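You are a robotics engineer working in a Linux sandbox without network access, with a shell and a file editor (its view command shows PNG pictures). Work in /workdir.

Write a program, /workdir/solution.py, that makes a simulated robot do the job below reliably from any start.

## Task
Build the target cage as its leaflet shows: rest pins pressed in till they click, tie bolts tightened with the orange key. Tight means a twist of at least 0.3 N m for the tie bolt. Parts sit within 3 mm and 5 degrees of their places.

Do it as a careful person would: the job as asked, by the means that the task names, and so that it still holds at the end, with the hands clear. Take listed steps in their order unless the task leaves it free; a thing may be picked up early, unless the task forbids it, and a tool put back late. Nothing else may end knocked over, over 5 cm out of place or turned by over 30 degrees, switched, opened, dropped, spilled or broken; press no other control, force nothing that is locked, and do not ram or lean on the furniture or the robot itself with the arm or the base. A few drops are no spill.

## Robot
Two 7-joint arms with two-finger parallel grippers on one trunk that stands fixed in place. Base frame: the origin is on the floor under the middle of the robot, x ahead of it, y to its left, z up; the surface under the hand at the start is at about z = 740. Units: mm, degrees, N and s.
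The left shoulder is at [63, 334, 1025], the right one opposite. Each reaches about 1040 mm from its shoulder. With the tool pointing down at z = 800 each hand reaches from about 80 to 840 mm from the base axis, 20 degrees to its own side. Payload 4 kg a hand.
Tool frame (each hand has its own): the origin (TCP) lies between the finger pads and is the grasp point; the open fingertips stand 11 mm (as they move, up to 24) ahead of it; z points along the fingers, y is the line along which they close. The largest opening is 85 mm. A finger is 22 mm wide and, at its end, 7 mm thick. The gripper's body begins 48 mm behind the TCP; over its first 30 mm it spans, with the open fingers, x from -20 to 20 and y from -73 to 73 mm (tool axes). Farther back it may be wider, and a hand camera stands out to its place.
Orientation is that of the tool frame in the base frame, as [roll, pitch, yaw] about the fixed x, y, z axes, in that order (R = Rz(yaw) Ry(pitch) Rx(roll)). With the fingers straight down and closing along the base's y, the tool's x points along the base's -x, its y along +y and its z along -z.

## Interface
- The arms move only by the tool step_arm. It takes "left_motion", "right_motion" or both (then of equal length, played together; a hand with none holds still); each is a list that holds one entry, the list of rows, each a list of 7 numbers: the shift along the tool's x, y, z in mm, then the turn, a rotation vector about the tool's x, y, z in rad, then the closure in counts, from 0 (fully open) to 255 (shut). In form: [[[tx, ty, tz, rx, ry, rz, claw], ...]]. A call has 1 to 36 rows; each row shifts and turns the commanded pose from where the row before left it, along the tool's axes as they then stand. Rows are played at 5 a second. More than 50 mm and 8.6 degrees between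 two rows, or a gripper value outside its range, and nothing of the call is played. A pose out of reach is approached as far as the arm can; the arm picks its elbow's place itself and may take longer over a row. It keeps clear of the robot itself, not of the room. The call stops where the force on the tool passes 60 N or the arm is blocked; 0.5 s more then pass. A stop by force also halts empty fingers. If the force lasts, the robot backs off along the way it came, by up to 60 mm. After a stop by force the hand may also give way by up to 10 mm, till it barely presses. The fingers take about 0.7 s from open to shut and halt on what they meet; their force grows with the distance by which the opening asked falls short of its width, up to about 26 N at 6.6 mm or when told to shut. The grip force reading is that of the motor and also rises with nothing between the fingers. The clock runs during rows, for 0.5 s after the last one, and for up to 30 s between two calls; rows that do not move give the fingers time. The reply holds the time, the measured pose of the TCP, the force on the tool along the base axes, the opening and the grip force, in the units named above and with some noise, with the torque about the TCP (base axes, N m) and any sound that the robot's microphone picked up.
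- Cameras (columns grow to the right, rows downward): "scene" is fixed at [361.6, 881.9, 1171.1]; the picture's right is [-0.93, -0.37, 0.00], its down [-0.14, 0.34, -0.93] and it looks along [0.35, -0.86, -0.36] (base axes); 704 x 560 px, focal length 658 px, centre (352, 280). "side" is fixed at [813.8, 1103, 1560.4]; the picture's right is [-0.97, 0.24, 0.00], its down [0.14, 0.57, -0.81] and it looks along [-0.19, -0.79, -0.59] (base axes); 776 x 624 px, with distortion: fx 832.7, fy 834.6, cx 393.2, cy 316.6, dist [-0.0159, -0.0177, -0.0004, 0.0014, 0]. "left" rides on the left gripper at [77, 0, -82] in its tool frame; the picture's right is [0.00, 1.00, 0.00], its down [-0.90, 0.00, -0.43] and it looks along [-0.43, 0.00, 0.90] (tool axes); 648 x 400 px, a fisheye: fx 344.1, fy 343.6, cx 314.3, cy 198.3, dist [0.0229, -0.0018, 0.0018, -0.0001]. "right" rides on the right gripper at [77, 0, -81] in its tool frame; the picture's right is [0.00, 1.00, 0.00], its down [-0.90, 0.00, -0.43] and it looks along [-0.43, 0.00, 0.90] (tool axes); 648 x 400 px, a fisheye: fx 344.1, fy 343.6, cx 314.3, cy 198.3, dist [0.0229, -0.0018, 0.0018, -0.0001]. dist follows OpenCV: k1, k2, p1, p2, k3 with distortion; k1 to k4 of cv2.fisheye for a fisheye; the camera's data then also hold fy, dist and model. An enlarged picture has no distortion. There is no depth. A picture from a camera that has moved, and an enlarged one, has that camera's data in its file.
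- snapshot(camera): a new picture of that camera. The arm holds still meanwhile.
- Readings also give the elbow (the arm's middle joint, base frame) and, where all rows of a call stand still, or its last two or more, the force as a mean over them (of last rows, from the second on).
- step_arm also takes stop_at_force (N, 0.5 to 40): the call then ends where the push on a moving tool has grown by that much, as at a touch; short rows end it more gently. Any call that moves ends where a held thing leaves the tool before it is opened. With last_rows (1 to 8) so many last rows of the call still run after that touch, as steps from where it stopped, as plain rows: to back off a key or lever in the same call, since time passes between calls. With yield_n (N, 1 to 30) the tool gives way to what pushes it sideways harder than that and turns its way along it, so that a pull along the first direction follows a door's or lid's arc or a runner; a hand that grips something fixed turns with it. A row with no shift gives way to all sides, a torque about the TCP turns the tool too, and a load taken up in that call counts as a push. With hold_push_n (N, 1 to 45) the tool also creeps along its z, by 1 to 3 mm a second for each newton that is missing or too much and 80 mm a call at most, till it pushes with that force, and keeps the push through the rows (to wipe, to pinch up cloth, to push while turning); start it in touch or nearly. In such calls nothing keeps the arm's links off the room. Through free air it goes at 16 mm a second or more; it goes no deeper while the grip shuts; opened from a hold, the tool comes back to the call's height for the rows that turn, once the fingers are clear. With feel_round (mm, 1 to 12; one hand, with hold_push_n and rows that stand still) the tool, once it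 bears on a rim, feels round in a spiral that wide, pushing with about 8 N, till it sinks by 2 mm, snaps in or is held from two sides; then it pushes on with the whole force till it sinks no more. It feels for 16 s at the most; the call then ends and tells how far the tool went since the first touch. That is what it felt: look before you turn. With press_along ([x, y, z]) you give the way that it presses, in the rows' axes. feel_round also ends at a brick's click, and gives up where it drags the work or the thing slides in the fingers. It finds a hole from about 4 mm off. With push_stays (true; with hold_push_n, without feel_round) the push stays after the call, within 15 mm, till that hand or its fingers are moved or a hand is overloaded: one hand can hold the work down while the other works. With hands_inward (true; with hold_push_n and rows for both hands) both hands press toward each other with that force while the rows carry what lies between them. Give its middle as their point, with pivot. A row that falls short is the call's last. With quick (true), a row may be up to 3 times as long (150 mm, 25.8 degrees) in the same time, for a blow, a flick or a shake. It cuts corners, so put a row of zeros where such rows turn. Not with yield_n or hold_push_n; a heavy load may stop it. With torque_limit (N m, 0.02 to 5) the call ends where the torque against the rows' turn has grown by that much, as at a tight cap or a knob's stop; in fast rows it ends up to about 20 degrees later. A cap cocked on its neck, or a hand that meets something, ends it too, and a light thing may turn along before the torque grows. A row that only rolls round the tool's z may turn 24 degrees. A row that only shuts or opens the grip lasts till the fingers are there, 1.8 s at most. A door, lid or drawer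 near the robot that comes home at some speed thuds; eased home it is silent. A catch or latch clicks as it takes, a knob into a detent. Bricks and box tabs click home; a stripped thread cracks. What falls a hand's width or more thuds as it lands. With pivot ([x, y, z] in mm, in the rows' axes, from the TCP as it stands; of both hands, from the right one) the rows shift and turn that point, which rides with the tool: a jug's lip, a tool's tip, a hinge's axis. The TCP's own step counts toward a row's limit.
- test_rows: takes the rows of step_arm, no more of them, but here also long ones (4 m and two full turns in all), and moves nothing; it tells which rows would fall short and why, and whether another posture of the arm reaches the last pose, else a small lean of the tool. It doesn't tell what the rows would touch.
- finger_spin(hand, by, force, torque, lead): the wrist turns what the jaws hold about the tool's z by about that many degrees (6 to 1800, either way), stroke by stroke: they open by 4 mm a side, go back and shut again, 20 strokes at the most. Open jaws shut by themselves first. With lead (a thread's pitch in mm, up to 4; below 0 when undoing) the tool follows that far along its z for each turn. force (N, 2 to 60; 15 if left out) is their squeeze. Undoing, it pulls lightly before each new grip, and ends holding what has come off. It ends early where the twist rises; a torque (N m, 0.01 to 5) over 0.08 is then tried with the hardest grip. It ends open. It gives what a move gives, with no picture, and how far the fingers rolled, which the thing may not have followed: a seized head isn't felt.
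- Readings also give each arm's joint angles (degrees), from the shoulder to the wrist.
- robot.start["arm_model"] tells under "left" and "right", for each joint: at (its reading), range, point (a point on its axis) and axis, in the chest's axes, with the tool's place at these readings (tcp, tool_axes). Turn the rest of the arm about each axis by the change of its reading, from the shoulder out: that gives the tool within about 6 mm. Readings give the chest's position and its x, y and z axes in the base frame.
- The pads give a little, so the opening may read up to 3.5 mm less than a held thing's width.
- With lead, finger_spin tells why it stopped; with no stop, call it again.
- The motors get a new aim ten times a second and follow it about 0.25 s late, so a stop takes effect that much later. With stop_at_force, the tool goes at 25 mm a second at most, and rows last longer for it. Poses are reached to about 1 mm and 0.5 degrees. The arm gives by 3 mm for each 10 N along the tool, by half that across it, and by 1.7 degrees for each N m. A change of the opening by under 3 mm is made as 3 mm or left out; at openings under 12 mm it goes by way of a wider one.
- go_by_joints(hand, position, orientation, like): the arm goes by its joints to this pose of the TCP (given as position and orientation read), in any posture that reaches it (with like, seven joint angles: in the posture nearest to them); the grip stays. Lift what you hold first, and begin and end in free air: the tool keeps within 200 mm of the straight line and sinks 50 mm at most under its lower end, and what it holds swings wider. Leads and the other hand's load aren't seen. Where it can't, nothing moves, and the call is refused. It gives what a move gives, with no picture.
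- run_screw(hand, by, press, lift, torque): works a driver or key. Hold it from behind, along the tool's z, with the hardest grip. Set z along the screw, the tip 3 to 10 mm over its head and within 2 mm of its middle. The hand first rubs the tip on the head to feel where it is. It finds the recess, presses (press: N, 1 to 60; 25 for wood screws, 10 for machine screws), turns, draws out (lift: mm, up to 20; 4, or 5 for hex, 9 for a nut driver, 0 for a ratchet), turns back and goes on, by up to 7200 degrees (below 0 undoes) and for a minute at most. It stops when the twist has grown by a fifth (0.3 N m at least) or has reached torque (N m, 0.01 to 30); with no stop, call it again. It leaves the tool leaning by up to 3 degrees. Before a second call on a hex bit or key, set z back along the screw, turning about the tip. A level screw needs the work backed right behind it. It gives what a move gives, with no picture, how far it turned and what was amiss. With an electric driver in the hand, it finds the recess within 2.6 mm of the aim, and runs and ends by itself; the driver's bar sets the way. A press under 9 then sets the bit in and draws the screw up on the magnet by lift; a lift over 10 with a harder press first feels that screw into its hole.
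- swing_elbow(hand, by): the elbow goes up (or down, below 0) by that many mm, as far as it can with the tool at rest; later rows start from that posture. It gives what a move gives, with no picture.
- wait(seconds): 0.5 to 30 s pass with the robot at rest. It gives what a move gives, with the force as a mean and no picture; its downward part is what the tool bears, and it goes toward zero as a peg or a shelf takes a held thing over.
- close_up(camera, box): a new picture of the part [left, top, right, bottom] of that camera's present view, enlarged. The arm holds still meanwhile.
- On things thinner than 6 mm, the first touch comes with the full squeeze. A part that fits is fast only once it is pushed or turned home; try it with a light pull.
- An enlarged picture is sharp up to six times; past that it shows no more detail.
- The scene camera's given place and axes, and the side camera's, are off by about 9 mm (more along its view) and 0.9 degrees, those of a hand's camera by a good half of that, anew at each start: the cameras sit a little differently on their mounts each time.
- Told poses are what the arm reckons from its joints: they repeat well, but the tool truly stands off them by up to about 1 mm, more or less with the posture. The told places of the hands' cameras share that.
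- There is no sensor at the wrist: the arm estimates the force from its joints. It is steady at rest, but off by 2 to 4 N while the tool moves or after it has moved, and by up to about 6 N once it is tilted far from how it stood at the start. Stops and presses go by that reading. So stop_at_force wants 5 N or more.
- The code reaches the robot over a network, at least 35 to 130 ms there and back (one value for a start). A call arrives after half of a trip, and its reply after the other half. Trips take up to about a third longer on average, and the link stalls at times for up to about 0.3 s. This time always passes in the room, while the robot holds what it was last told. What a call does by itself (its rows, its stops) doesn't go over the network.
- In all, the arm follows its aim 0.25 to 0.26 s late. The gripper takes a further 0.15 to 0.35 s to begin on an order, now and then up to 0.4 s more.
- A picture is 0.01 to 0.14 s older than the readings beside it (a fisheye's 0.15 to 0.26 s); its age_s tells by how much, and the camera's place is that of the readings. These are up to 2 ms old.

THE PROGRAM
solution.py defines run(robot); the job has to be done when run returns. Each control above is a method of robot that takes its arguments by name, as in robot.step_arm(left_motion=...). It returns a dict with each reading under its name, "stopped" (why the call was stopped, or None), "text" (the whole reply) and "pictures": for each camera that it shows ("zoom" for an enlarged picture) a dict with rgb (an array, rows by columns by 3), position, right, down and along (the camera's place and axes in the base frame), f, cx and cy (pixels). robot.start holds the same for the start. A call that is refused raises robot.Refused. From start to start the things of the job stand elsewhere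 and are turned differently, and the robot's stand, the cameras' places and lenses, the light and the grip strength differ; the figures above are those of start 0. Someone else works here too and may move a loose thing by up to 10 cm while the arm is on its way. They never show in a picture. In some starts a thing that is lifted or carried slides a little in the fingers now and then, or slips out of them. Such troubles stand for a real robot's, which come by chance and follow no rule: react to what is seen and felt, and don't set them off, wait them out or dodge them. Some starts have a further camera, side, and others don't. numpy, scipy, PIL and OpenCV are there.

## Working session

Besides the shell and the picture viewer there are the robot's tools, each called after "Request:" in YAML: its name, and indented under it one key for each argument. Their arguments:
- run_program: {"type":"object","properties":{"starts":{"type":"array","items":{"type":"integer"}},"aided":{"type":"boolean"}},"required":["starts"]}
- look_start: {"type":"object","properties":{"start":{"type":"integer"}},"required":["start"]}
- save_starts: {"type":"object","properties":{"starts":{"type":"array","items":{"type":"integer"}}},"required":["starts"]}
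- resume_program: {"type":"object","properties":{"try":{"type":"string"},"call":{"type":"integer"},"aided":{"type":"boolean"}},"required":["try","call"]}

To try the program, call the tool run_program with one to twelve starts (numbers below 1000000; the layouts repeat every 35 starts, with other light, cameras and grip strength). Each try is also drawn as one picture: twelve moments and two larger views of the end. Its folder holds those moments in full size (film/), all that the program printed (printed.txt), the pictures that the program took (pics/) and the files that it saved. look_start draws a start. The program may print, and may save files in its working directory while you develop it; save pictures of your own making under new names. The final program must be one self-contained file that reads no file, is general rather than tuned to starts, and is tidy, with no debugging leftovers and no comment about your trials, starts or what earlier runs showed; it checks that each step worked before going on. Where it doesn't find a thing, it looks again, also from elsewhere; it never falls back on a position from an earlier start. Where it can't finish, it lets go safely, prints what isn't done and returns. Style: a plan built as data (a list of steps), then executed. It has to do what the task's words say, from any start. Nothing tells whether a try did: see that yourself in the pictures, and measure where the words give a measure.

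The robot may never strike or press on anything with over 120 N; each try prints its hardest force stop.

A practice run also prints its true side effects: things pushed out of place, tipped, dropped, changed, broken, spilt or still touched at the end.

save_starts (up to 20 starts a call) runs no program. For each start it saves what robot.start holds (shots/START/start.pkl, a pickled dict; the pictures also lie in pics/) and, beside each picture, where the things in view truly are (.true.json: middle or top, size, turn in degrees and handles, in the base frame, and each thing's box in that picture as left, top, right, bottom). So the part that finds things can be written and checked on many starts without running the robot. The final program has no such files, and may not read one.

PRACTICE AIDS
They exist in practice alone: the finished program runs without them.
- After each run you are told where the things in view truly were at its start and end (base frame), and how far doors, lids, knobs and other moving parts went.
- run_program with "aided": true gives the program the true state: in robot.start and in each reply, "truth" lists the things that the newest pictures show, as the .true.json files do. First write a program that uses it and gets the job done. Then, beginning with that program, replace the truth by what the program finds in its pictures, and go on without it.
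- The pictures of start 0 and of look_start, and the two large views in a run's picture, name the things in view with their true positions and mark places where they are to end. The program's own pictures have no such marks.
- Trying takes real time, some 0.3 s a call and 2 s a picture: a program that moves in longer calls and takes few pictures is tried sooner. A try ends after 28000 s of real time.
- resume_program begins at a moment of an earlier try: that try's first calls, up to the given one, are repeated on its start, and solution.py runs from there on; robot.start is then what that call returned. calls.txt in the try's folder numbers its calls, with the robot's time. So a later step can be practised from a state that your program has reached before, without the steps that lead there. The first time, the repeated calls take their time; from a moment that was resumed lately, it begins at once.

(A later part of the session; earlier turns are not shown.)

```bash
cd /workdir; ls; ls src dev runs; wc -l src/*.py; cat src/a_geometry.py
```

```text
dev
pics
runs
shots
solution.py
src
start0
v
dev:
C7.pkl
ba0.py
e1.py
e2.py
e3.py
grip.py
lib0.py
lib1.py
meas.py
meas2.py
meas3.py
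meas4.py
meas5.py
meas6.py
mont.py
pm.py
src_old
t1.py
t2.py
tools.py

runs:
003_start0
004_start0
005_start0
005_start7
005_start8
006_start7
007_start7
008_start7
009_start7

src:
a_geometry.py
b_shapes.py
c_vision.py
d_arms.py
  116 src/a_geometry.py
  211 src/b_shapes.py
  274 src/c_vision.py
  138 src/d_arms.py
  739 total
"""Builds the target cage: rest pins, two storeys of posts and bars, tie bolts.

All lengths are mm and all angles degrees, unless a name says otherwise. Poses are 4 x 4 matrices in the base frame.
"""
import functools
import itertools
from dataclasses import dataclass, field

import cv2
import numpy as np
from scipy.spatial import ConvexHull
from scipy.spatial.transform import Rotation

UP = np.array([0.0, 0.0, 1.0])


class Trouble(Exception):
    """A step did not work out."""


# ---------------------------------------------------------------- geometry

def unit(v):
    v = np.asarray(v, float)
    return v / np.maximum(np.linalg.norm(v, axis=-1, keepdims=True), 1e-12)


def wrap(angle, period=360.0):
    return (angle + period / 2) % period - period / 2


def azimuth(v):
    v = np.asarray(v)
    return np.degrees(np.arctan2(v[..., 1], v[..., 0]))


def level(angle):
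    """The level unit vector with this azimuth."""
    a = np.radians(angle)
    return np.stack([np.cos(a), np.sin(a), np.zeros_like(a)], -1)


def pose(position=(0, 0, 0), axes=None):
    T = np.eye(4)
    T[:3, 3] = position
    if axes is not None:
        T[:3, :3] = axes
    return T


def turn(axis, angle):
    return pose(axes=Rotation.from_euler(axis, angle, degrees=True).as_matrix())


def upright(position, yaw=0.0):
    return pose(position) @ turn("z", yaw)


def inverse(T):
    return pose(-T[:3, :3].T @ T[:3, 3], T[:3, :3].T)


def carry(T, points):
    return np.asarray(points, float) @ T[:3, :3].T + T[:3, 3]


def shifted(T, by):
    return pose(by) @ T


def raised(T, by):
    return shifted(T, UP * by)


def twisted(T, twist):
    """T shifted by twist[:3] and turned about its own origin by the rotation vector twist[3:] (base axes, rad)."""
    return pose(T[:3, 3] + twist[:3], Rotation.from_rotvec(twist[3:]).as_matrix() @ T[:3, :3])


def twist_between(A, B):
    return np.r_[B[:3, 3] - A[:3, 3], Rotation.from_matrix(B[:3, :3] @ A[:3, :3].T).as_rotvec()]


def distance(A, B):
    return float(np.linalg.norm(A[:3, 3] - B[:3, 3]))


def angle_between(a, b):
    return np.degrees(np.arccos(np.clip(np.sum(unit(a) * unit(b), -1), -1, 1)))


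def lean(T):
    return float(angle_between(T[:3, 2], UP))


def yaw_of(T):
    return float(azimuth(T[:3, 0]))


def aligned(T, direction):
    """T turned the shortest way about its origin so that its z points along direction."""
    axis = np.cross(T[:3, 2], unit(direction))
    return twisted(T, np.r_[0, 0, 0, unit(axis) * np.radians(angle_between(T[:3, 2], direction))])


def tool_pose(position, heading, tilt=0.0, roll=0.0):
    """Fingers down with the camera toward heading; tilt leans the wrist away from the camera's side."""
    axes = Rotation.from_euler("ZYX", [heading, -tilt, roll], degrees=True).as_matrix() * [1, -1, -1]
    return pose(position, axes)


def tool_angles(T):
    heading, pitch, roll = Rotation.from_matrix(T[:3, :3] * [1, -1, -1]).as_euler("ZYX", degrees=True)
    return np.array([heading, -pitch, roll])
```

```bash
cd /workdir; cat src/b_shapes.py
```

```text
# ---------------------------------------------------------------- shapes of the things

GREY, WARM = 0, 1
DARK, LIGHT, EITHER = 1, -1, 0


def circle(radius, sides=24):
    return radius * level(np.arange(sides) * 360.0 / sides)[:, :2]


def rectangle(half_x, half_y, corner=0.0):
    if not corner:
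        return np.array([(half_x, half_y), (-half_x, half_y), (-half_x, -half_y), (half_x, -half_y)], float)
    centres = rectangle(half_x - corner, half_y - corner)
    return np.vstack([c + corner * level(90.0 * k + np.linspace(0, 90, 4))[:, :2] for k, c in enumerate(centres)])


class Shape:
    """Convex solids (they hide things and stand in the way) and the edges that a picture may show of them.

    An edge has a channel (GREY or WARM) and a tone: whether the thing is DARK or LIGHT in it beside what surrounds it.
    """

    def __init__(self, spacing=1.5):
        self.spacing, self.solids, self.rings, self.rows = spacing, [], [], []

    def edge(self, a, b, face_1, face_2, outward, channel, tone, outline_only, group):
        count = max(1, round(np.linalg.norm(b - a) / self.spacing))
        for s in (np.arange(count) + 0.5) / count:
            self.rows.append(np.r_[a + s * (b - a), unit(b - a), face_1, face_2, outward, channel, tone, outline_only, group])

    def loft(self, sections, tone=None, channel=GREY, rims=(), centre=(0, 0), group=0):
        """A solid through the sections (z, outline); rims lists those whose edge shows even inside the outline."""
        rings = [np.c_[outline + centre, np.full(len(outline), z)] for z, outline in sections]
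        self.solids.append(np.unique(np.round(ConvexHull(np.vstack(rings)).equations, 5), axis=0))
        self.rings.append(np.array(rings))
        if tone is None:
            return self
        sides = len(rings[0])
        faces = [np.tile(-UP, (sides, 1))]
        faces += [unit(np.cross(np.roll(a, -1, 0) - a, b - a)) for a, b in zip(rings, rings[1:])]
        faces += [np.tile(UP, (sides, 1))]
        for i, ring in enumerate(rings):
            for k in range(sides):
                a, b = faces[i][k], faces[i + 1][k]
                self.edge(ring[k], ring[(k + 1) % sides], a, b, unit(a + b), channel, tone, i not in rims, group + 1 + i)
                if i + 1 < len(rings):
                    a, b = faces[i + 1][k - 1], faces[i + 1][k]
                    self.edge(ring[k], rings[i + 1][k], a, b, unit(a + b), channel, tone, True, group)
        return self

    def lathe(self, profile, tone=None, channel=GREY, rims=(), group=0):
        return self.loft([(z, circle(r)) for z, r in profile], tone, channel, rims, group=group)

    def block(self, half_x, half_y, low, high, centre=(0, 0)):
        return self.loft([(low, rectangle(half_x, half_y)), (high, rectangle(half_x, half_y))], centre=centre)

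    def mark(self, centre, normal, outline, tone, channel=GREY, group=0):
        """A flat figure on a face: a hole, a dot, a stripe."""
        ring = carry(aligned(pose(centre), normal) if normal[2] > -0.99 else pose(centre) @ turn("x", 180),
                     np.c_[outline, np.zeros(len(outline))])
        for a, b in zip(ring, np.roll(ring, -1, 0)):
            self.edge(a, b, normal, normal, unit(np.cross(b - a, normal)), channel, tone, False, group)
        return self

    def done(self):
        rows = np.array(self.rows).reshape(-1, 19)
        self.point, self.tangent, self.face_1, self.face_2, self.outward = (rows[:, k:k + 3] for k in range(0, 15, 3))
        self.channel, self.tone, self.outline_only, self.group = rows[:, 15:].T.astype(int)
        self.corners = [rings.reshape(-1, 3) for rings in self.rings]
        self.hull = np.vstack(self.corners)
        self.radius = np.linalg.norm(self.hull, axis=1).max()
        return self

    def skin(self, spacing):
        """Points all over the solids' surfaces, their corners among them."""
        points = []
        for rings in self.rings:
            rings = np.array([np.broadcast_to(rings[0].mean(0), rings[0].shape), *rings,
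                              np.broadcast_to(rings[-1].mean(0), rings[0].shape)])
            for a, b in zip(rings, rings[1:]):
                for ring in np.linspace(a, b, 2 + int(np.linalg.norm(b - a, axis=1).max() / spacing)):
                    for p, q in zip(ring, np.roll(ring, -1, 0)):
                        points.append(np.linspace(p, q, 1 + int(np.linalg.norm(q - p) / spacing), endpoint=False))
        points = np.vstack(points)
        return np.vstack([self.hull, points[np.unique(np.round(points / spacing), axis=0, return_index=True)[1]]])


MARKS = 90
PLATE_THICKNESS, STAND_THICKNESS, RACK_THICKNESS = 14.0, 12.0, 30.0
CORNER_HOLES = [(-80.0, -36.0), (80.0, -36.0), (80.0, 36.0), (-80.0, 36.0)]
PIN_HOLES = [(-34.0, -12.0), (34.0, -12.0), (0.0, 16.0)]
STAND_HOLES = [(x, y) for x in (-87.0, -29.0, 29.0, 87.0) for y in (-29.0, 29.0)]
RACK_PINS = [(-70.0, -44.0), (-70.0, 0.0), (-70.0, 44.0)]
RACK_BOLTS = [(x, y) for x in (80.0, 140.0) for y in (-32.0, 32.0)]
RACK_DEPTH = 26.0
POST_BODY, SPIGOT, BAR_HEIGHT = 45.0, 7.0, 16.0
PIN_BODY, PIN_STEM = 33.0, 10.0
BOLT_HEAD, BOLT_WASHER, BOLT_LENGTH = 8.0, 9.8, 141.0
KEY_LENGTH = 85.5
DOT = 3.15


def plate_shape():
    """Origin in the middle of the top face, as with the stand."""
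    shape = Shape().loft([(-PLATE_THICKNESS, rectangle(100, 55, 8)), (0, rectangle(100, 55, 8))])
    for hole in CORNER_HOLES:
        shape.mark((*hole, 0), UP, circle(7.5, 32), DARK, group=MARKS)
    for hole in PIN_HOLES:
        shape.mark((*hole, 0), UP, circle(4.42), DARK, group=MARKS)
    return shape.mark((0, -49, 0.1), UP, rectangle(50, 2.95), LIGHT, WARM).done()


def stand_shape():
    shape = Shape(3.0).loft([(-STAND_THICKNESS, rectangle(111, 52, 6)), (0, rectangle(111, 52, 6))])
    for hole in STAND_HOLES:
        shape.mark((*hole, 0), UP, circle(8.0), DARK, group=MARKS)
    return shape.done()


def rack_shape():
    """Origin on the top face, at the key's hole."""
    outline = rectangle(125, 60, 6) + (35, 0)
    shape = Shape(4.0).loft([(-RACK_THICKNESS, outline), (0, outline)], EITHER, rims=(1,))
    for hole, radius in [((0, 0), 4.1), *((h, 4.9) for h in RACK_PINS), *((h, 4.75) for h in RACK_BOLTS)]:
        shape.mark((*hole, 0), UP, circle(radius, 16), DARK, group=MARKS)
    return shape.done()


def leaflet_shape():
    """Origin on the table under the middle of the lower edge, y toward the back; known by its view from above."""
    sheet = pose((0, 0, 2)) @ turn("x", 65)
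    shape = Shape(3.0).loft([(0, rectangle(202, 78) + (0, 77)), (275, rectangle(202, 13) + (0, 142))])
    normal = sheet[:3, 2]
    shape.mark(carry(sheet, (101, 48, 1)), normal, rectangle(61, 34, 4), DARK)
    shape.mark(carry(sheet, (101, 48, 1)), normal, rectangle(41, 14.6), LIGHT)
    for x, y in PIN_HOLES:
        shape.mark(carry(sheet, (101 + 0.61 * x, 48 + 0.61 * y, 1)), normal, circle(4.5), LIGHT, WARM, MARKS)
    return shape.done()


def post_shape():
    """Origin in the middle, z along the post, x through a corner of the hexagon."""
    shoulder, end = POST_BODY / 2, POST_BODY / 2 + SPIGOT
    shape = Shape().loft([(0.4 - shoulder, circle(12.69, 6)), (shoulder - 0.4, circle(12.69, 6))], DARK)
    shape.lathe([(shoulder - 0.4, 7.0), (end - 1.1, 7.0), (end, 5.9)], EITHER, group=10)
    shape.lathe([(-end, 5.9), (1.1 - end, 7.0), (0.4 - shoulder, 7.0)], EITHER, group=20)
    for k in range(6):
        normal = level(30.0 + 60 * k)
        shape.mark(normal * 11.2 - UP * 10 * (-1) ** k, normal, circle(DOT, 16), LIGHT, group=MARKS)
    for side in (1, -1):
        shape.mark(UP * side * end, UP * side, circle(4.7), DARK, group=MARKS + 1)
    return shape.done()


def bar_shape(half_span, dots):
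    """Origin in the middle, x along the bar, z along its holes."""
    outline, half = rectangle(half_span + 13, 12, 3), BAR_HEIGHT / 2
    shape = Shape(2.0).loft([(-half, outline), (half, outline)], DARK)
    for x in dots:
        for normal, depth in ((UP, half + 0.3), (level(90.0), 12.2), (level(-90.0), 12.2)):
            shape.mark((x, 0, 0) + normal * depth, normal, circle(DOT, 16), LIGHT, group=MARKS)
    for x, side in itertools.product((-half_span, half_span), (1, -1)):
        shape.mark((x, 0, side * half), UP * side, circle(7.75), EITHER, group=30)
    return shape.done()


def pin_shape():
    """Origin on top of the red cap."""
    shape = Shape(1.0).lathe([(-PIN_BODY, 6.9), (-11, 6.9)], EITHER)
    shape.lathe([(-11, 7.25), (-3.5, 7.25), (-1, 6.0), (0, 3.5)], LIGHT, WARM, rims=(0,), group=MARKS)
    return shape.lathe([(-PIN_BODY - PIN_STEM, 3.0), (1 - PIN_BODY - PIN_STEM, 4.0), (-PIN_BODY, 4.0)], EITHER, group=10).done()


def bolt_shape():
    """Origin on top of the head."""
    shape = Shape().lathe([(-BOLT_LENGTH, 3.2), (0.8 - BOLT_LENGTH, 3.85), (-BOLT_WASHER, 3.85)], DARK)
    shape.lathe([(-BOLT_WASHER, 10.45), (-BOLT_HEAD, 10.45)], DARK, group=MARKS)
    shape.lathe([(-BOLT_HEAD, 6.5), (-0.5, 6.5), (0, 6.0)], EITHER, group=20)
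    return shape.mark((0, 0, 0), UP, circle(3.65), DARK, group=30).done()


def key_shape():
    """Origin in the middle of the handle, x along it."""
    wide, narrow = rectangle(29.8, 7.85, 5), rectangle(27.05, 5.1, 2.3)
    shape = Shape().loft([(-10.5, narrow), (-7.2, wide), (7.2, wide), (10.5, narrow)], LIGHT, WARM, group=MARKS)
    return shape.lathe([(-KEY_LENGTH, 3.25), (-10.5, 3.25)], EITHER).done()


def finger_tip(opening):
    """How far the fingertips stand ahead of the TCP."""
    return np.sqrt(57.15 ** 2 - (opening / 2 - 4.7) ** 2) - 32.7


@functools.lru_cache(None)
def hand_shape(opening, closed=None):
    """The hand up to the wrist, in the tool frame; with closed, all that the fingers sweep between the two openings."""
    inner = opening if closed is None else closed
    y, shut, tip, back = opening / 2, inner / 2, finger_tip(inner), finger_tip(opening)
    shape = Shape()
    for side in (1, -1):
        def strip(half_x, low, high):
            return rectangle(half_x, (high - low) / 2) + (0, side * (high + low) / 2)
        shape.loft([(back - 38, strip(11, shut, y + 7)), (tip, strip(11, shut, y + 7))])
        shape.loft([(back - 38, strip(9, y + 7, y + 14)), (tip - 5, strip(9, y + 7, y + 14))])
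        shape.loft([(-66, strip(20, 8, 64 + y / 4)), (back - 43, strip(15, shut - 1, y + 32)),
                    (back - 35, strip(14, shut, y + 14))])
    shape.loft([(-108, rectangle(36, 62)), (-70, rectangle(21, 66 + y / 5)), (-48, rectangle(20, 20))])
    shape.loft([(-330, circle(47, 12)), (-105, circle(45, 12))])
    shape.block(24, 24, -120, -78, (79, 0)).block(13, 22, -140, -92, (-51, 0)).block(26, 47, -185, -138, (66, 0))
    return shape.done()
```

```bash
cd /workdir; cat src/c_vision.py; cat src/d_arms.py
```

```text
# ---------------------------------------------------------------- pictures, and fitting shapes to them

def told_pose(picture):
    u, _, v = np.linalg.svd(np.array([picture["right"], picture["down"], picture["along"]]).T)
    return pose(picture["position"], u @ v)


class View:
    """A picture, the pose of its camera (axes: right, down, along) and the (shape, pose) pairs that block its sight."""

    def __init__(self, picture, camera=None, screens=()):
        self.pose = told_pose(picture) if camera is None else camera
        self.screens = list(screens)
        self.focal = np.array([picture["f"], picture.get("fy", picture["f"])])
        self.centre = np.array([picture["cx"], picture["cy"]])
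        self.lens = picture["dist"] if picture.get("model") == "fisheye" else None
        self.size = np.array(picture["rgb"].shape[1::-1])
        self.rgb = cv2.GaussianBlur(picture["rgb"].astype(np.float32), (0, 0), 0.7)
        red, blue = self.rgb[..., 0], self.rgb[..., 2]
        self.channels = [self.rgb.mean(2), 200 * (red - blue) / (red + blue + 40)]

    def cues(self):
        """From 0 to 1 in each pixel: how much darker, and how much warmer in colour, it is than its surroundings."""
        window = np.ones((int(0.2 * self.focal[0]),) * 2, np.uint8)
        grey, warm = self.channels
        ground = cv2.blur(cv2.morphologyEx(grey, cv2.MORPH_CLOSE, window), (9, 9))
        return [np.clip((0.75 - grey / (ground + 1)) / 0.3, 0, 1), np.clip((warm - np.median(warm) - 20) / 40, 0, 1)]

    def open_pixels(self, screens=()):
        """1 where none of the screens is in the picture."""
        mask = np.ones(self.size[::-1], np.float32)
        for shape, T in self.screens + list(screens):
            for corners in shape.corners:
                points = carry(T, corners)
                if (carry(inverse(self.pose), points)[:, 2] > 5).all():
                    outline = cv2.convexHull(self.project(points).round().astype(np.int32))
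                    cv2.fillConvexPoly(mask, outline, 0.0)
        return cv2.erode(mask, np.ones((5, 5), np.uint8))

    @property
    def eye(self):
        return self.pose[:3, 3]

    def project(self, points):
        q = carry(inverse(self.pose), points)
        if self.lens is None:
            return self.centre + self.focal * q[..., :2] / np.maximum(q[..., 2:], 1e-3)
        angle = np.arctan2(np.linalg.norm(q[..., :2], axis=-1), q[..., 2])
        bent = angle * np.polyval(np.r_[self.lens[::-1], 1], angle ** 2)
        return self.centre + self.focal * unit(q[..., :2]) * bent[..., None]

    def rays(self, pixels):
        flat = (np.asarray(pixels, float) - self.centre) / self.focal
        if self.lens is None:
            return unit(np.concatenate([flat, np.ones_like(flat[..., :1])], -1)) @ self.pose[:3, :3].T
        angle = bent = np.linalg.norm(flat, axis=-1, keepdims=True)
        for _ in range(5):
            angle = bent / np.polyval(np.r_[self.lens[::-1], 1], angle ** 2)
        return np.concatenate([unit(flat) * np.sin(angle), np.cos(angle)], -1) @ self.pose[:3, :3].T

    def on_level(self, pixels, z):
        rays = self.rays(pixels)
        return self.eye + rays * (z - self.eye[2]) / np.minimum(rays[..., 2:], -1e-3)

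    def inside(self, pixels, margin=0.0):
        return np.all((pixels >= margin) & (pixels <= self.size - 1 - margin), -1)


def sample(image, pixels):
    pixels = np.asarray(pixels, np.float32)
    flat = pixels.reshape(-1, 2)
    padded = np.pad(flat, ((0, -len(flat) % 1024), (0, 0))).reshape(-1, 1024, 2)
    values = cv2.remap(image, padded, None, cv2.INTER_LINEAR, borderMode=cv2.BORDER_REPLICATE)
    return values.reshape(-1, *image.shape[2:])[:len(flat)].reshape(pixels.shape[:-1] + image.shape[2:])


def hidden(shape, T, eye, points, margin):
    """Which points the shape, grown by margin, hides from the eye."""
    result = np.zeros(len(points), bool)
    rays = points - eye
    along = np.clip(rays @ (T[:3, 3] - eye) / np.sum(rays ** 2, 1), 0, 1)
    near = np.linalg.norm(eye + rays * along[:, None] - T[:3, 3], axis=1) < shape.radius + margin + 1
    if not near.any():
        return result
    start, steps = carry(inverse(T), eye), rays[near] @ T[:3, :3]
    for planes in shape.solids:
        gap = margin - planes[:, 3] - planes[:, :3] @ start
        rate = steps @ planes[:, :3].T
        cut = gap / np.where(np.abs(rate) < 1e-9, 1e-9, rate)
        enter = np.where(rate < -1e-9, cut, 0).max(1)
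        leave = np.where(rate < -1e-9, 1, cut).min(1)
        result[near] |= enter < np.minimum(leave, 1 - max(margin, 0) * 3 / np.linalg.norm(steps, axis=1))
    return result


def visible_edges(shape, T, view, screens):
    """Indices of the shape's edge points that the view should show."""
    sight = unit(carry(inverse(T), view.eye) - shape.point)
    facing_1, facing_2 = np.sum(sight * shape.face_1, 1), np.sum(sight * shape.face_2, 1)
    shown = np.where(shape.outline_only, facing_1 * facing_2 < 0, np.maximum(facing_1, facing_2) > 0.25)
    index = np.flatnonzero(shown & (np.abs(np.sum(sight * shape.tangent, 1)) < 0.97))
    points = carry(T, shape.point[index])
    keep = view.inside(view.project(points), 4)
    index, points = index[keep], points[keep]
    covered = hidden(shape, T, view.eye, points, -0.12)
    for other, place in list(screens) + view.screens:
        covered |= hidden(other, place, view.eye, points, 0.5)
    return index[~covered]


@dataclass
class Matches:
    """Edge points found in a picture: each has to lie in a plane through the camera."""
    index: np.ndarray
    normal: np.ndarray
    found: np.ndarray
    eye: np.ndarray
    pixel: float


def match_edges(shape, T, view, index, reach):
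    points = carry(T, shape.point[index])
    pixels = view.project(points)
    along = unit(view.project(points + 0.1 * shape.tangent[index] @ T[:3, :3].T) - pixels)
    across = along[:, ::-1] * [1, -1]
    outward = view.project(points + 0.1 * shape.outward[index] @ T[:3, :3].T) - pixels
    across *= np.where(np.sum(across * outward, 1) < 0, -1, 1)[:, None]
    pixel = float(np.median(np.linalg.norm(points - view.eye, axis=1)) / view.focal[0])
    width = int(np.ceil(reach / pixel)) + 1
    offsets = np.arange(-width - 2, width + 3)
    grid = pixels[:, None, None] + offsets[:, None, None] * across[:, None, None] + \
        np.array([-1.0, 0, 1])[:, None] * along[:, None, None]
    warm = shape.channel[index][:, None] == WARM
    profile = np.where(warm, *(sample(view.channels[c], grid).mean(2) for c in (WARM, GREY)))
    slope = (profile[:, 2:] - profile[:, :-2]) / 2
    tone = shape.tone[index][:, None]
    slope = np.where(tone == EITHER, np.abs(slope), slope * tone)
    peak = slope[:, 1:-1]
    contrast = peak / np.where(warm, 150, profile[:, 2:-2] + 50)
    valid = (peak >= slope[:, :-2]) & (peak > slope[:, 2:]) & (contrast > 0.022)
    merit = valid * np.sqrt(np.clip(contrast, 0, 0.25)) * np.exp(-0.7 * (offsets[2:-2] / width) ** 2)
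    best, rows = merit.argmax(1), np.arange(len(index))
    before, at, after = (slope[rows, best + k] for k in range(3))
    offset = offsets[2:-2][best] + 0.5 * (before - after) / np.minimum(before - 2 * at + after, -1e-6)
    spot = pixels + across * np.clip(offset, -width - 1, width + 1)[:, None]
    normal = unit(np.cross(view.rays(spot), view.rays(spot + along)))
    normal *= np.sign(np.sum(normal * (view.rays(spot + across) - view.rays(spot)), 1))[:, None]
    return Matches(index, normal, merit[rows, best] > 0, view.eye, pixel)


def misfit(shape, T, matches):
    """The edge points' distances from their planes, and how these change with a twist of T."""
    points = carry(T, shape.point[matches.index])
    rates = np.c_[matches.normal, np.cross(points - T[:3, 3], matches.normal)]
    return np.sum(matches.normal * (points - matches.eye), 1), rates


@dataclass
class Fit:
    pose: np.ndarray
    support: float = 0.0
    mark_support: float = 0.0
    count: int = 0
    information: np.ndarray = field(default_factory=lambda: np.zeros((6, 6)))


def known_to(shifts, turns, axes=np.eye(3)):
    """The information matrix of a pose that is known to these mm along, and degrees about, the given axes."""
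    frame = np.kron(np.eye(2), axes)
    return frame @ np.diag(1 / np.r_[shifts, np.radians(turns)] ** 2) @ frame.T


def spread(side, height, tilt, spin):
    return known_to((side, side, height), (tilt, tilt, spin))


def fit_shape(shape, guess, views, prior, reach, screens=(), start=None):
    """Moves the shape from start (or guess) till its edges lie on the pictures' edges; prior ties it to guess."""
    T, result = guess if start is None else start, Fit(guess)
    finest = max(0.3, 1.2 * np.mean([np.linalg.norm(v.eye - T[:3, 3]) / v.focal[0] for v in views]))
    rounds = max(1, int(np.ceil(np.log(max(reach / finest, 1)) / np.log(1.6))))
    for width in np.r_[reach, np.geomspace(max(reach, finest), finest, rounds + 1)]:
        indices = [visible_edges(shape, T, view, screens) for view in views]
        found = [match_edges(shape, T, view, index, width) for view, index in zip(views, indices) if len(index) > 5]
        if not found:
            return Fit(guess)
        for _ in range(3):
            errors, rates = (np.concatenate(a) for a in zip(*(misfit(shape, T, m) for m in found)))
            weights = np.concatenate([m.found * np.where(shape.tone[m.index] == EITHER, 0.4, 1.0) for m in found])
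            weights = weights / (1 + (errors / (0.4 * width)) ** 2) ** 2 / max(width, finest) ** 2
            information = rates.T @ (rates * weights[:, None])
            pull = rates.T @ (errors * weights) + prior @ twist_between(guess, T)
            T = twisted(T, -np.linalg.solve(information + prior, pull))
        good = np.concatenate([m.found for m in found]) & (np.abs(errors) < finest)
        marks = np.concatenate([shape.group[m.index] >= MARKS for m in found])
        result = Fit(T, good.mean(), good[marks].mean() if marks.any() else 0.0, int(good.sum()), information)
    return result



def seat_camera(views, shape, guesses, prior):
    """How the camera truly sits (as a pose in its told frame) and where the shape is, from its fit in each view."""
    thing, correction = guesses[0], np.zeros(6)
    told, sights = [view.pose for view in views], [inverse(v.pose) @ g for v, g in zip(views, guesses)]
    mounting = spread(6, 6, 0.7, 0.7)
    for reach in (4.0, 1.5, 1.0):
        normal = np.zeros((12, 12))
        normal[:6, :6], normal[6:, 6:] = prior, mounting
        pull = np.r_[prior @ twist_between(thing, guesses[0]), -mounting @ correction]
        for k, view in enumerate(views):
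            fit = fit_shape(shape, view.pose @ sights[k], [view], spread(10, 10, 1.5, 5), reach)
            sights[k] = inverse(view.pose) @ fit.pose
            if fit.support > 0.6:
                axes, lever = view.pose[:3, :3], fit.pose[:3, 3] - view.eye
                rates = np.c_[np.eye(6), -np.block([[axes, np.cross(axes.T, lever).T], [np.zeros((3, 3)), axes]])]
                doubt = np.linalg.inv(fit.information + spread(50, 50, 9, 9)) + np.linalg.inv(spread(0.3, 0.3, 0.06, 0.06))
                normal += rates.T @ np.linalg.solve(doubt, rates)
                pull += rates.T @ np.linalg.solve(doubt, twist_between(thing, fit.pose))
        step = np.linalg.solve(normal, pull)
        thing, correction = twisted(thing, step[:6]), correction + step[6:]
        for view, camera in zip(views, told):
            view.pose = camera @ twisted(np.eye(4), correction)
    return twisted(np.eye(4), correction), thing, float(np.sqrt(np.diag(np.linalg.inv(normal))[6:9].max()))


class Chart:
    """The bench from above, put together from several views: what is dark or warm at each height."""
    CELL = 2.0

    def __init__(self, views, centre, half, screens=()):
        steps = np.arange(-half, half + 1, self.CELL)
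        self.grid = np.stack(np.meshgrid(steps + centre[0], steps + centre[1]), -1)
        self.views = [(view, view.open_pixels(screens)) for view in views]
        self.layers = {}

    def layer(self, channel, z):
        """The cue where nearly all views agree on it; half where no view shows the spot."""
        if (channel, z) not in self.layers:
            points = np.dstack([self.grid, np.full(self.grid.shape[:2], z)])
            total, weights = np.zeros((2, *self.grid.shape[:2]), np.float32)
            for view, mask in self.views:
                pixels = cv2.resize(view.project(points[::2, ::2]), None, fx=2, fy=2)[:points.shape[0], :points.shape[1]]
                cue = sample(view.cues[channel], pixels)
                weight = sample(mask, pixels) * view.inside(pixels) * (1.3 - cue) / np.sum((points - view.eye) ** 2, -1)
                total, weights = total + weight * cue, weights + weight
            self.layers[channel, z] = (total / np.maximum(weights, 1e-12)).astype(np.float32)
        return self.layers[channel, z]

    def kernel(self, outlines, yaw):
        """Weights that give a cue's mean inside the outlines less its mean just around them."""
        half = int(max(np.linalg.norm(outline, axis=1).max() for outline in outlines) / self.CELL) + 6
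        inside = np.zeros((2 * half + 1,) * 2, np.uint8)
        for outline in outlines:
            corners = outline @ turn("z", yaw)[:2, :2].T / self.CELL + half
            cv2.fillPoly(inside, [(16 * corners).round().astype(np.int32)], 1, shift=4)
        ring = cv2.dilate(inside, np.ones((7, 7), np.uint8)) - cv2.dilate(inside, np.ones((3, 3), np.uint8))
        return (inside / inside.sum() - ring / ring.sum()).astype(np.float32)

    def peaks(self, pattern, table, yaws, count):
        """The best (score, pose on the table) for a pattern of (channel, height, outlines) patches."""
        best = np.full(self.grid.shape[:2], -1.0, np.float32)
        best_yaw = np.zeros_like(best)
        for yaw in yaws:
            score = sum(cv2.filter2D(self.layer(channel, table + height), -1, self.kernel(outlines, yaw))
                        for channel, height, outlines in pattern) / len(pattern)
            best_yaw[score > best] = yaw
            best = np.maximum(best, score)
        found = []
        for _ in range(count):
            row, column = np.unravel_index(best.argmax(), best.shape)
            found.append((float(best[row, column]), upright((*self.grid[row, column], table), best_yaw[row, column])))
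            cv2.circle(best, (int(column), int(row)), 6, -1.0, -1)
        return found

# ---------------------------------------------------------------- arms

UPPER_ARM, FOREARM, HAND_LENGTH = 420.8, 314.4, 309.5
WIDE_OPEN, SHUT = 85, 0


def between(start, goal, step=45.0, swing=8.0, start_heading=None, goal_heading=None):
    """Evenly spaced tool poses that lead from start to goal."""
    a, b = tool_angles(start), tool_angles(goal)
    a[0] = a[0] if start_heading is None else start_heading
    b[0] = a[0] + wrap(b[0] - a[0]) if goal_heading is None else goal_heading
    count = max(1, int(np.ceil(max(distance(start, goal) / step, np.linalg.norm(b - a) / swing))))
    return [tool_pose(start[:3, 3] + s * (goal[:3, 3] - start[:3, 3]), *(a + s * (b - a)))
            for s in np.arange(1, count + 1) / count]


class Arm:
    """One arm with its gripper and camera. It keeps track of the commanded pose, from which the rows count."""

    def __init__(self, robot, name):
        self.robot, self.name, self.reading = robot, name, robot.start
        self.side = 1 if name == "left" else -1
        chest = pose(robot.start["chest position"], np.array(robot.start["chest axes"]).T)
        self.shoulder = carry(chest, (63, 334 * self.side, 0))
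        self.rest = tool_pose(carry(chest, (330, 480 * self.side, 55)), 30 * self.side)
        self.offset = np.zeros(3)
        self.aim, self.doubt, self.asked_opening = self.tool, 0.3, WIDE_OPEN
        self.fisheye = View(robot.start["pictures"][name])
        self.told_mount = inverse(self.tool) @ self.fisheye.pose
        self.mount = self.told_mount
        self.load = None

    @property
    def tool(self):
        axes = Rotation.from_euler("xyz", self.reading[self.name + "_orientation"], degrees=True).as_matrix()
        return pose(self.reading[self.name + "_position"] + self.offset, axes)

    @property
    def opening(self):
        return self.reading[self.name + "_grip_width"]

    @property
    def force(self):
        return np.array(self.reading.get(self.name + "_mean force", self.reading[self.name + "_force"]))

    def heading(self, T, present=False):
        """The heading of T, counted so that a turn between two of them stays within the wrist's range."""
        middle = azimuth(T[:3, 3] - self.shoulder) - present * self.side * self.reading[self.name + "_joint angles"][6]
        return middle + wrap(tool_angles(T)[0] - middle)

    def strain(self, tools):
        """For each tool pose, 0 where the arm is at ease, more near its limits, infinite beyond them."""
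        x, z = tools[..., :3, 0], tools[..., :3, 2]
        wrist = tools[..., :3, 3] - HAND_LENGTH * z
        reach, out = np.linalg.norm(wrist - self.shoulder, axis=-1), unit(wrist - self.shoulder)
        left = unit(np.cross(UP, out))
        drop = np.arccos(np.clip((FOREARM ** 2 + reach ** 2 - UPPER_ARM ** 2) / (2 * FOREARM * reach), -1, 1))[..., None]
        forearm = out * np.cos(drop) - np.cross(out, left) * np.sin(drop)
        top, bend = np.cross(forearm, left), angle_between(forearm, z)
        x = x - (forearm + z) * (np.sum(x * forearm, -1) / np.maximum(1 + np.sum(forearm * z, -1), 0.01))[..., None]
        twist = np.degrees(np.arctan2(np.sum(x * left, -1), np.sum(x * top, -1)))
        swivel = wrap(np.degrees(np.arctan2(np.sum(z * left, -1), -np.sum(z * top, -1))), 180) * np.minimum(bend / 30, 1)
        used = np.stack([(reach - 600) / 118, (400 - reach) / 110, (bend - 80) / 33, (np.abs(twist) - 50) / 100,
                         (np.abs(twist + swivel) - 80) / 82, (300 - np.linalg.norm(wrist[..., :2], axis=-1)) / 80])
        return np.where(used.max(0) > 1, np.inf, np.sum(np.maximum(used, 0) ** 3, 0))

    def rows(self, start, poses):
        claw = 255.0 if self.asked_opening == SHUT else max(0.0, (WIDE_OPEN - self.asked_opening) / 0.334)
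        steps = [inverse(a) @ b for a, b in zip([start, *poses], poses)]
        return [[*step[:3, 3], *Rotation.from_matrix(step[:3, :3]).as_rotvec(), claw] for step in steps]

    def can_follow(self, poses):
        keep = np.unique(np.linspace(0, len(poses) - 1, 36).round().astype(int))
        try:
            reply = self.robot.test_rows(**{self.name + "_motion": [self.rows(self.aim, [poses[k] for k in keep])]})
        except self.robot.Refused:
            return False
        return "every row is in reach" in reply["text"]

    def take_reading(self, reply, doubt):
        """After a call that leaves the commanded pose near the measured one."""
        self.reading = reply
        self.aim, self.doubt = self.tool, doubt
        return reply

    def play(self, poses, opening=None, **options):
        """Moves through the poses; True if nothing stopped it."""
        self.asked_opening = self.asked_opening if opening is None else opening
        for k in range(0, len(poses), 36):
            start, part = self.aim, poses[k:k + 36]
            self.reading = self.robot.step_arm(**{self.name + "_motion": [self.rows(start, part)]}, **options)
            stop = self.reading["stopped"]
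            if stop and "on the row's line" in stop and "stop_at_force" in options:
                self.aim = min((twisted(a, s * twist_between(a, b)) for a, b in zip([start, *part], part) for s in
                                np.linspace(0, 1, 31)), key=lambda T: distance(T, self.tool))
                self.doubt += 0.1
            elif stop:
                self.take_reading(self.reading, 0.3)
            if stop:
                return False
            self.aim = part[-1]
        return True

    def glide(self, poses, opening=None):
        """Moves through free air, stands still and squares the commanded pose with the measured one."""
        if not self.play([*poses, poses[-1], poses[-1]], opening):
            return False
        error = twist_between(self.aim, self.tool)
        if np.linalg.norm(error[:3]) > 2.5 or np.linalg.norm(error[3:]) > 0.02:
            self.take_reading(self.reading, 1.0)
            return False
        gain = self.doubt / (self.doubt + 1)
        self.aim, self.doubt = twisted(self.aim, gain * error), gain
        return True

    def grip(self, opening):
        self.play([self.aim], opening)
        return self.opening

    def look(self, points=None):
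        """A picture as the hand stands: enlarged to the points, if there are any and they fit into one."""
        box = None
        if points is not None:
            self.fisheye.pose = self.tool @ self.mount
            pixels = np.clip(self.fisheye.project(points), 0, self.fisheye.size)
            half = max(np.ptp(pixels, axis=0).max() / 2 + 10, 70)
            if half < 270:
                halves = np.minimum(half, self.fisheye.size / 2)
                middle = np.clip((pixels.min(0) + pixels.max(0)) / 2, halves, self.fisheye.size - halves)
                box = [int(k) for k in (*(middle - halves), *(middle + halves))]
        if box is None:
            picture = self.robot.snapshot(camera=self.name)["pictures"][self.name]
        else:
            picture = self.robot.close_up(camera=self.name, box=box)["pictures"]["zoom"]
        tool = pose(self.tool[:3, 3], told_pose(picture)[:3, :3] @ self.told_mount[:3, :3].T)
        return View(picture, tool @ self.mount, [(hand_shape(round(self.opening)), tool)])
```

```bash
cd /workdir; cat dev/tools.py; cat dev/t2.py; cat dev/mont.py dev/pm.py; cat solution.py | head -150; ls runs/009_start7 | head -50; cat runs/009_start7/calls.txt | head -30
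```

```text
import glob,pickle,sys,os
import numpy as np, cv2
sys.path.insert(0,'/workdir/dev')
from mont import mont
np.set_printoptions(precision=2,suppress=True,linewidth=170)
def load(g,upto='z'):
    src=''.join(open(f).read() for f in sorted(glob.glob('/workdir/src/*.py')) if os.path.basename(f)[0]<=upto)
    open('/tmp/_all.py','w').write(src)
    exec(compile(src,'/tmp/_all.py','exec'),g)
    g.update(overlay=lambda *a,**k:overlay(g,*a,**k),groups=lambda *a,**k:groups(g,*a,**k))
def pk(f): return pickle.load(open(f,'rb'))
def overlay(g,view,items,screens=(),scale=1,im=None):
    if im is None:
        im=np.ascontiguousarray(view.rgb[...,::-1].astype(np.uint8))
        if scale!=1: im=cv2.resize(im,None,fx=scale,fy=scale,interpolation=cv2.INTER_CUBIC)
    for shape,T in items:
        idx=g['visible_edges'](shape,T,view,screens)
        if len(idx)<1: continue
        m=g['match_edges'](shape,T,view,idx,.6); e,_=g['misfit'](shape,T,m)
        uv=(view.project(g['carry'](T,shape.point[idx]))+.5)*scale-.5
        for p,ok in zip(uv,m.found&(abs(e)<max(.3,1.2*m.pixel))):
            cv2.circle(im,(int(p[0]*16),int(p[1]*16)),18,(0,255,0) if ok else (0,0,255),-1,cv2.LINE_AA,4)
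    return im
def groups(g,shape,T,view,reach=.8,screens=()):
    idx=g['visible_edges'](shape,T,view,screens); m=g['match_edges'](shape,T,view,idx,reach); e,_=g['misfit'](shape,T,m)
    out={}
    for k in np.unique(shape.group[idx]):
        s=(shape.group[idx]==k)&m.found
        if s.sum()>3: out[int(k)]=(round(float(-np.median(e[s])),2),int(s.sum()))
    return out
from tools import *
load(globals(),'c')
import json,time
def truth(n): return json.load(open(f'/workdir/shots/{n}/pics/000_scene.true.json'))['things']
PLATE=plate_shape()
pat=[(GREY,14,[circle(7)+h for h in CORNER_HOLES]),(GREY,14,[circle(3.5)+h for h in PIN_HOLES]),(WARM,14,[rectangle(50,2)+(0,-49)])]
for n in range(35):
    s=pk(f'../shots/{n}/start.pkl'); P=[x for x in truth(n) if 'plate' in x['name']][0]; out=[]; t=time.time()
    for c,p in s['pictures'].items():
        v=View(p); ch=Chart([v],(600,0),700); sc,T=ch.peaks(pat,740,range(0,360,5),1)[0]
        f=fit_shape(PLATE,raised(T,14),[v],spread(5,10,1,3),4)
        out.append(f"{c} {sc:.2f} {f.support:.2f} {f.count} e{np.linalg.norm(T[:2,3]-P['centre'][:2]):.0f}/{wrap(yaw_of(T)-P['yaw']):.0f}")
    print(n,' | '.join(out),round(time.time()-t,1),flush=True)
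    if n>=int(sys.argv[1]): break
import sys,cv2,numpy as np
def mont(files,out,cols,scale=1.0):
    ims=[cv2.imread(f) if isinstance(f,str) else f for f in files]
    h=max(i.shape[0] for i in ims);w=max(i.shape[1] for i in ims)
    rows=(len(ims)+cols-1)//cols
    M=np.zeros((rows*h,cols*w,3),np.uint8)
    for k,i in enumerate(ims):
        i=i.copy()
        if isinstance(files[k],str): cv2.putText(i,'/'.join(files[k].split('/')[-3:]),(4,14),0,0.45,(0,0,255),1)
        M[k//cols*h:k//cols*h+i.shape[0],k%cols*w:k%cols*w+i.shape[1]]=i
    if scale!=1: M=cv2.resize(M,None,fx=scale,fy=scale,interpolation=cv2.INTER_AREA if scale<1 else cv2.INTER_CUBIC)
    cv2.imwrite(out,M)
if __name__=='__main__':
    mont(sys.argv[4:],sys.argv[1],int(sys.argv[2]),float(sys.argv[3]))
import sys,pickle,cv2
from mont import mont
ims=[]
for f in sys.argv[4:]:
    im=pickle.load(open(f,'rb'))['rgb'][...,::-1].copy(); cv2.putText(im,f.split('/')[-1][:-4],(5,25),0,.9,(0,0,255),2); ims.append(im)
mont(ims,sys.argv[1],int(sys.argv[2]),float(sys.argv[3]))
"""Builds the target cage: rest pins, two storeys of posts and bars, tie bolts.

All lengths are mm and all angles degrees, unless a name says otherwise. Poses are 4 x 4 matrices in the base frame.
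"""
import itertools
from dataclasses import dataclass, field

import cv2
import numpy as np
from scipy.spatial import ConvexHull
from scipy.spatial.transform import Rotation

UP = np.array([0.0, 0.0, 1.0])


class Trouble(Exception):
    """A step did not work out."""


# ---------------------------------------------------------------- geometry

def unit(v):
    v = np.asarray(v, float)
    return v / np.maximum(np.linalg.norm(v, axis=-1, keepdims=True), 1e-12)


def wrap(angle, period=360.0):
    return (angle + period / 2) % period - period / 2


def azimuth(v):
    v = np.asarray(v)
    return np.degrees(np.arctan2(v[..., 1], v[..., 0]))


def level(angle):
    """The level unit vector with this azimuth."""
    a = np.radians(angle)
    return np.stack([np.cos(a), np.sin(a), np.zeros_like(a)], -1)


def pose(position=(0, 0, 0), axes=None):
    T = np.eye(4)
    T[:3, 3] = position
    if axes is not None:
        T[:3, :3] = axes
    return T


def turn(axis, angle):
    return pose(axes=Rotation.from_euler(axis, angle, degrees=True).as_matrix())


def upright(position, yaw=0.0):
    return pose(position) @ turn("z", yaw)


def inverse(T):
    return pose(-T[:3, :3].T @ T[:3, 3], T[:3, :3].T)


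def carry(T, points):
    return np.asarray(points, float) @ T[:3, :3].T + T[:3, 3]


def shifted(T, by):
    return pose(by) @ T


def raised(T, by):
    return shifted(T, UP * by)


def twisted(T, twist):
    """T shifted by twist[:3] and turned about its own origin by the rotation vector twist[3:] (base axes, rad)."""
    return pose(T[:3, 3] + twist[:3], Rotation.from_rotvec(twist[3:]).as_matrix() @ T[:3, :3])


def twist_between(A, B):
    return np.r_[B[:3, 3] - A[:3, 3], Rotation.from_matrix(B[:3, :3] @ A[:3, :3].T).as_rotvec()]


def distance(A, B):
    return float(np.linalg.norm(A[:3, 3] - B[:3, 3]))


def angle_between(a, b):
    return np.degrees(np.arccos(np.clip(np.sum(unit(a) * unit(b), -1), -1, 1)))


def lean(T):
    return float(angle_between(T[:3, 2], UP))


def yaw_of(T):
    return float(azimuth(T[:3, 0]))


def aligned(T, direction):
    """T turned the shortest way about its origin so that its z points along direction."""
    axis = np.cross(T[:3, 2], unit(direction))
    return twisted(T, np.r_[0, 0, 0, unit(axis) * np.radians(angle_between(T[:3, 2], direction))])


def tool_pose(position, heading, tilt=0.0, roll=0.0):
    """Fingers down with the camera toward heading; tilt leans the wrist away from the camera's side."""
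    axes = Rotation.from_euler("ZYX", [heading, -tilt, roll], degrees=True).as_matrix() * [1, -1, -1]
    return pose(position, axes)


def tool_angles(T):
    heading, pitch, roll = Rotation.from_matrix(T[:3, :3] * [1, -1, -1]).as_euler("ZYX", degrees=True)
    return np.array([heading, -pitch, roll])


# ---------------------------------------------------------------- shapes of the things

GREY, WARM = 0, 1
DARK, LIGHT, EITHER = 1, -1, 0


def circle(radius, sides=24):
    return radius * level(np.arange(sides) * 360.0 / sides)[:, :2]


def rectangle(half_x, half_y, corner=0.0):
    if not corner:
        return np.array([(half_x, half_y), (-half_x, half_y), (-half_x, -half_y), (half_x, -half_y)], float)
    centres = rectangle(half_x - corner, half_y - corner)
    return np.vstack([c + corner * level(90.0 * k + np.linspace(0, 90, 4))[:, :2] for k, c in enumerate(centres)])


class Shape:
    """Convex solids (they hide things and stand in the way) and the edges that a picture may show of them.

    An edge has a channel (GREY or WARM) and a tone: whether the thing is DARK or LIGHT in it beside what surrounds it.
    """

    def __init__(self, spacing=1.5):
        self.spacing, self.solids, self.boxes, self.corners, self.rows = spacing, [], [], [], []

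    def edge(self, a, b, face_1, face_2, outward, channel, tone, outline_only, group):
        count = max(1, round(np.linalg.norm(b - a) / self.spacing))
        for s in (np.arange(count) + 0.5) / count:
            self.rows.append(np.r_[a + s * (b - a), unit(b - a), face_1, face_2, outward, channel, tone, outline_only, group])

    def loft(self, sections, tone=None, channel=GREY, rims=(), centre=(0, 0), group=0):
        """A solid through the sections (z, outline); rims lists those whose edge shows even inside the outline."""
        rings = [np.c_[outline + centre, np.full(len(outline), z)] for z, outline in sections]
        corners = np.vstack(rings)
b0A.pkl
b0B.pkl
b0C.pkl
b0D.pkl
b0E.pkl
b1A.pkl
b1B.pkl
b1C.pkl
b1D.pkl
b1E.pkl
calls.txt
film
film.png
kA.pkl
kD.pkl
kE.pkl
keyside.pkl
l0A.pkl
l0B.pkl
l0C.pkl
l1A.pkl
l1B.pkl
l1C.pkl
p3A.pkl
p3B.pkl
p3C.pkl
p4A.pkl
p4B.pkl
p4C.pkl
p5A.pkl
p5B.pkl
p5C.pkl
pics
printed.txt
s0A.pkl
s0B.pkl
s0C.pkl
solution.py
1 6.4 s step_arm
2 7.2 s step_arm
3 13.1 s step_arm
4 14.5 s step_arm
5 16.3 s step_arm
6 17.9 s step_arm
7 17.9 s close_up
8 19.9 s step_arm
9 21.3 s step_arm
10 21.4 s close_up
11 22.9 s step_arm
12 24.9 s step_arm
13 26.3 s step_arm
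14 26.3 s close_up
15 27.1 s step_arm
16 29.1 s step_arm
17 30.4 s step_arm
18 32.1 s step_arm
19 33.6 s step_arm
20 33.7 s close_up
21 35.5 s step_arm
22 36.8 s step_arm
23 36.9 s close_up
24 38.8 s step_arm
25 40.0 s step_arm
26 41.3 s step_arm
27 41.4 s close_up
28 42.1 s step_arm
29 44.7 s step_arm
30 46.0 s step_arm
```

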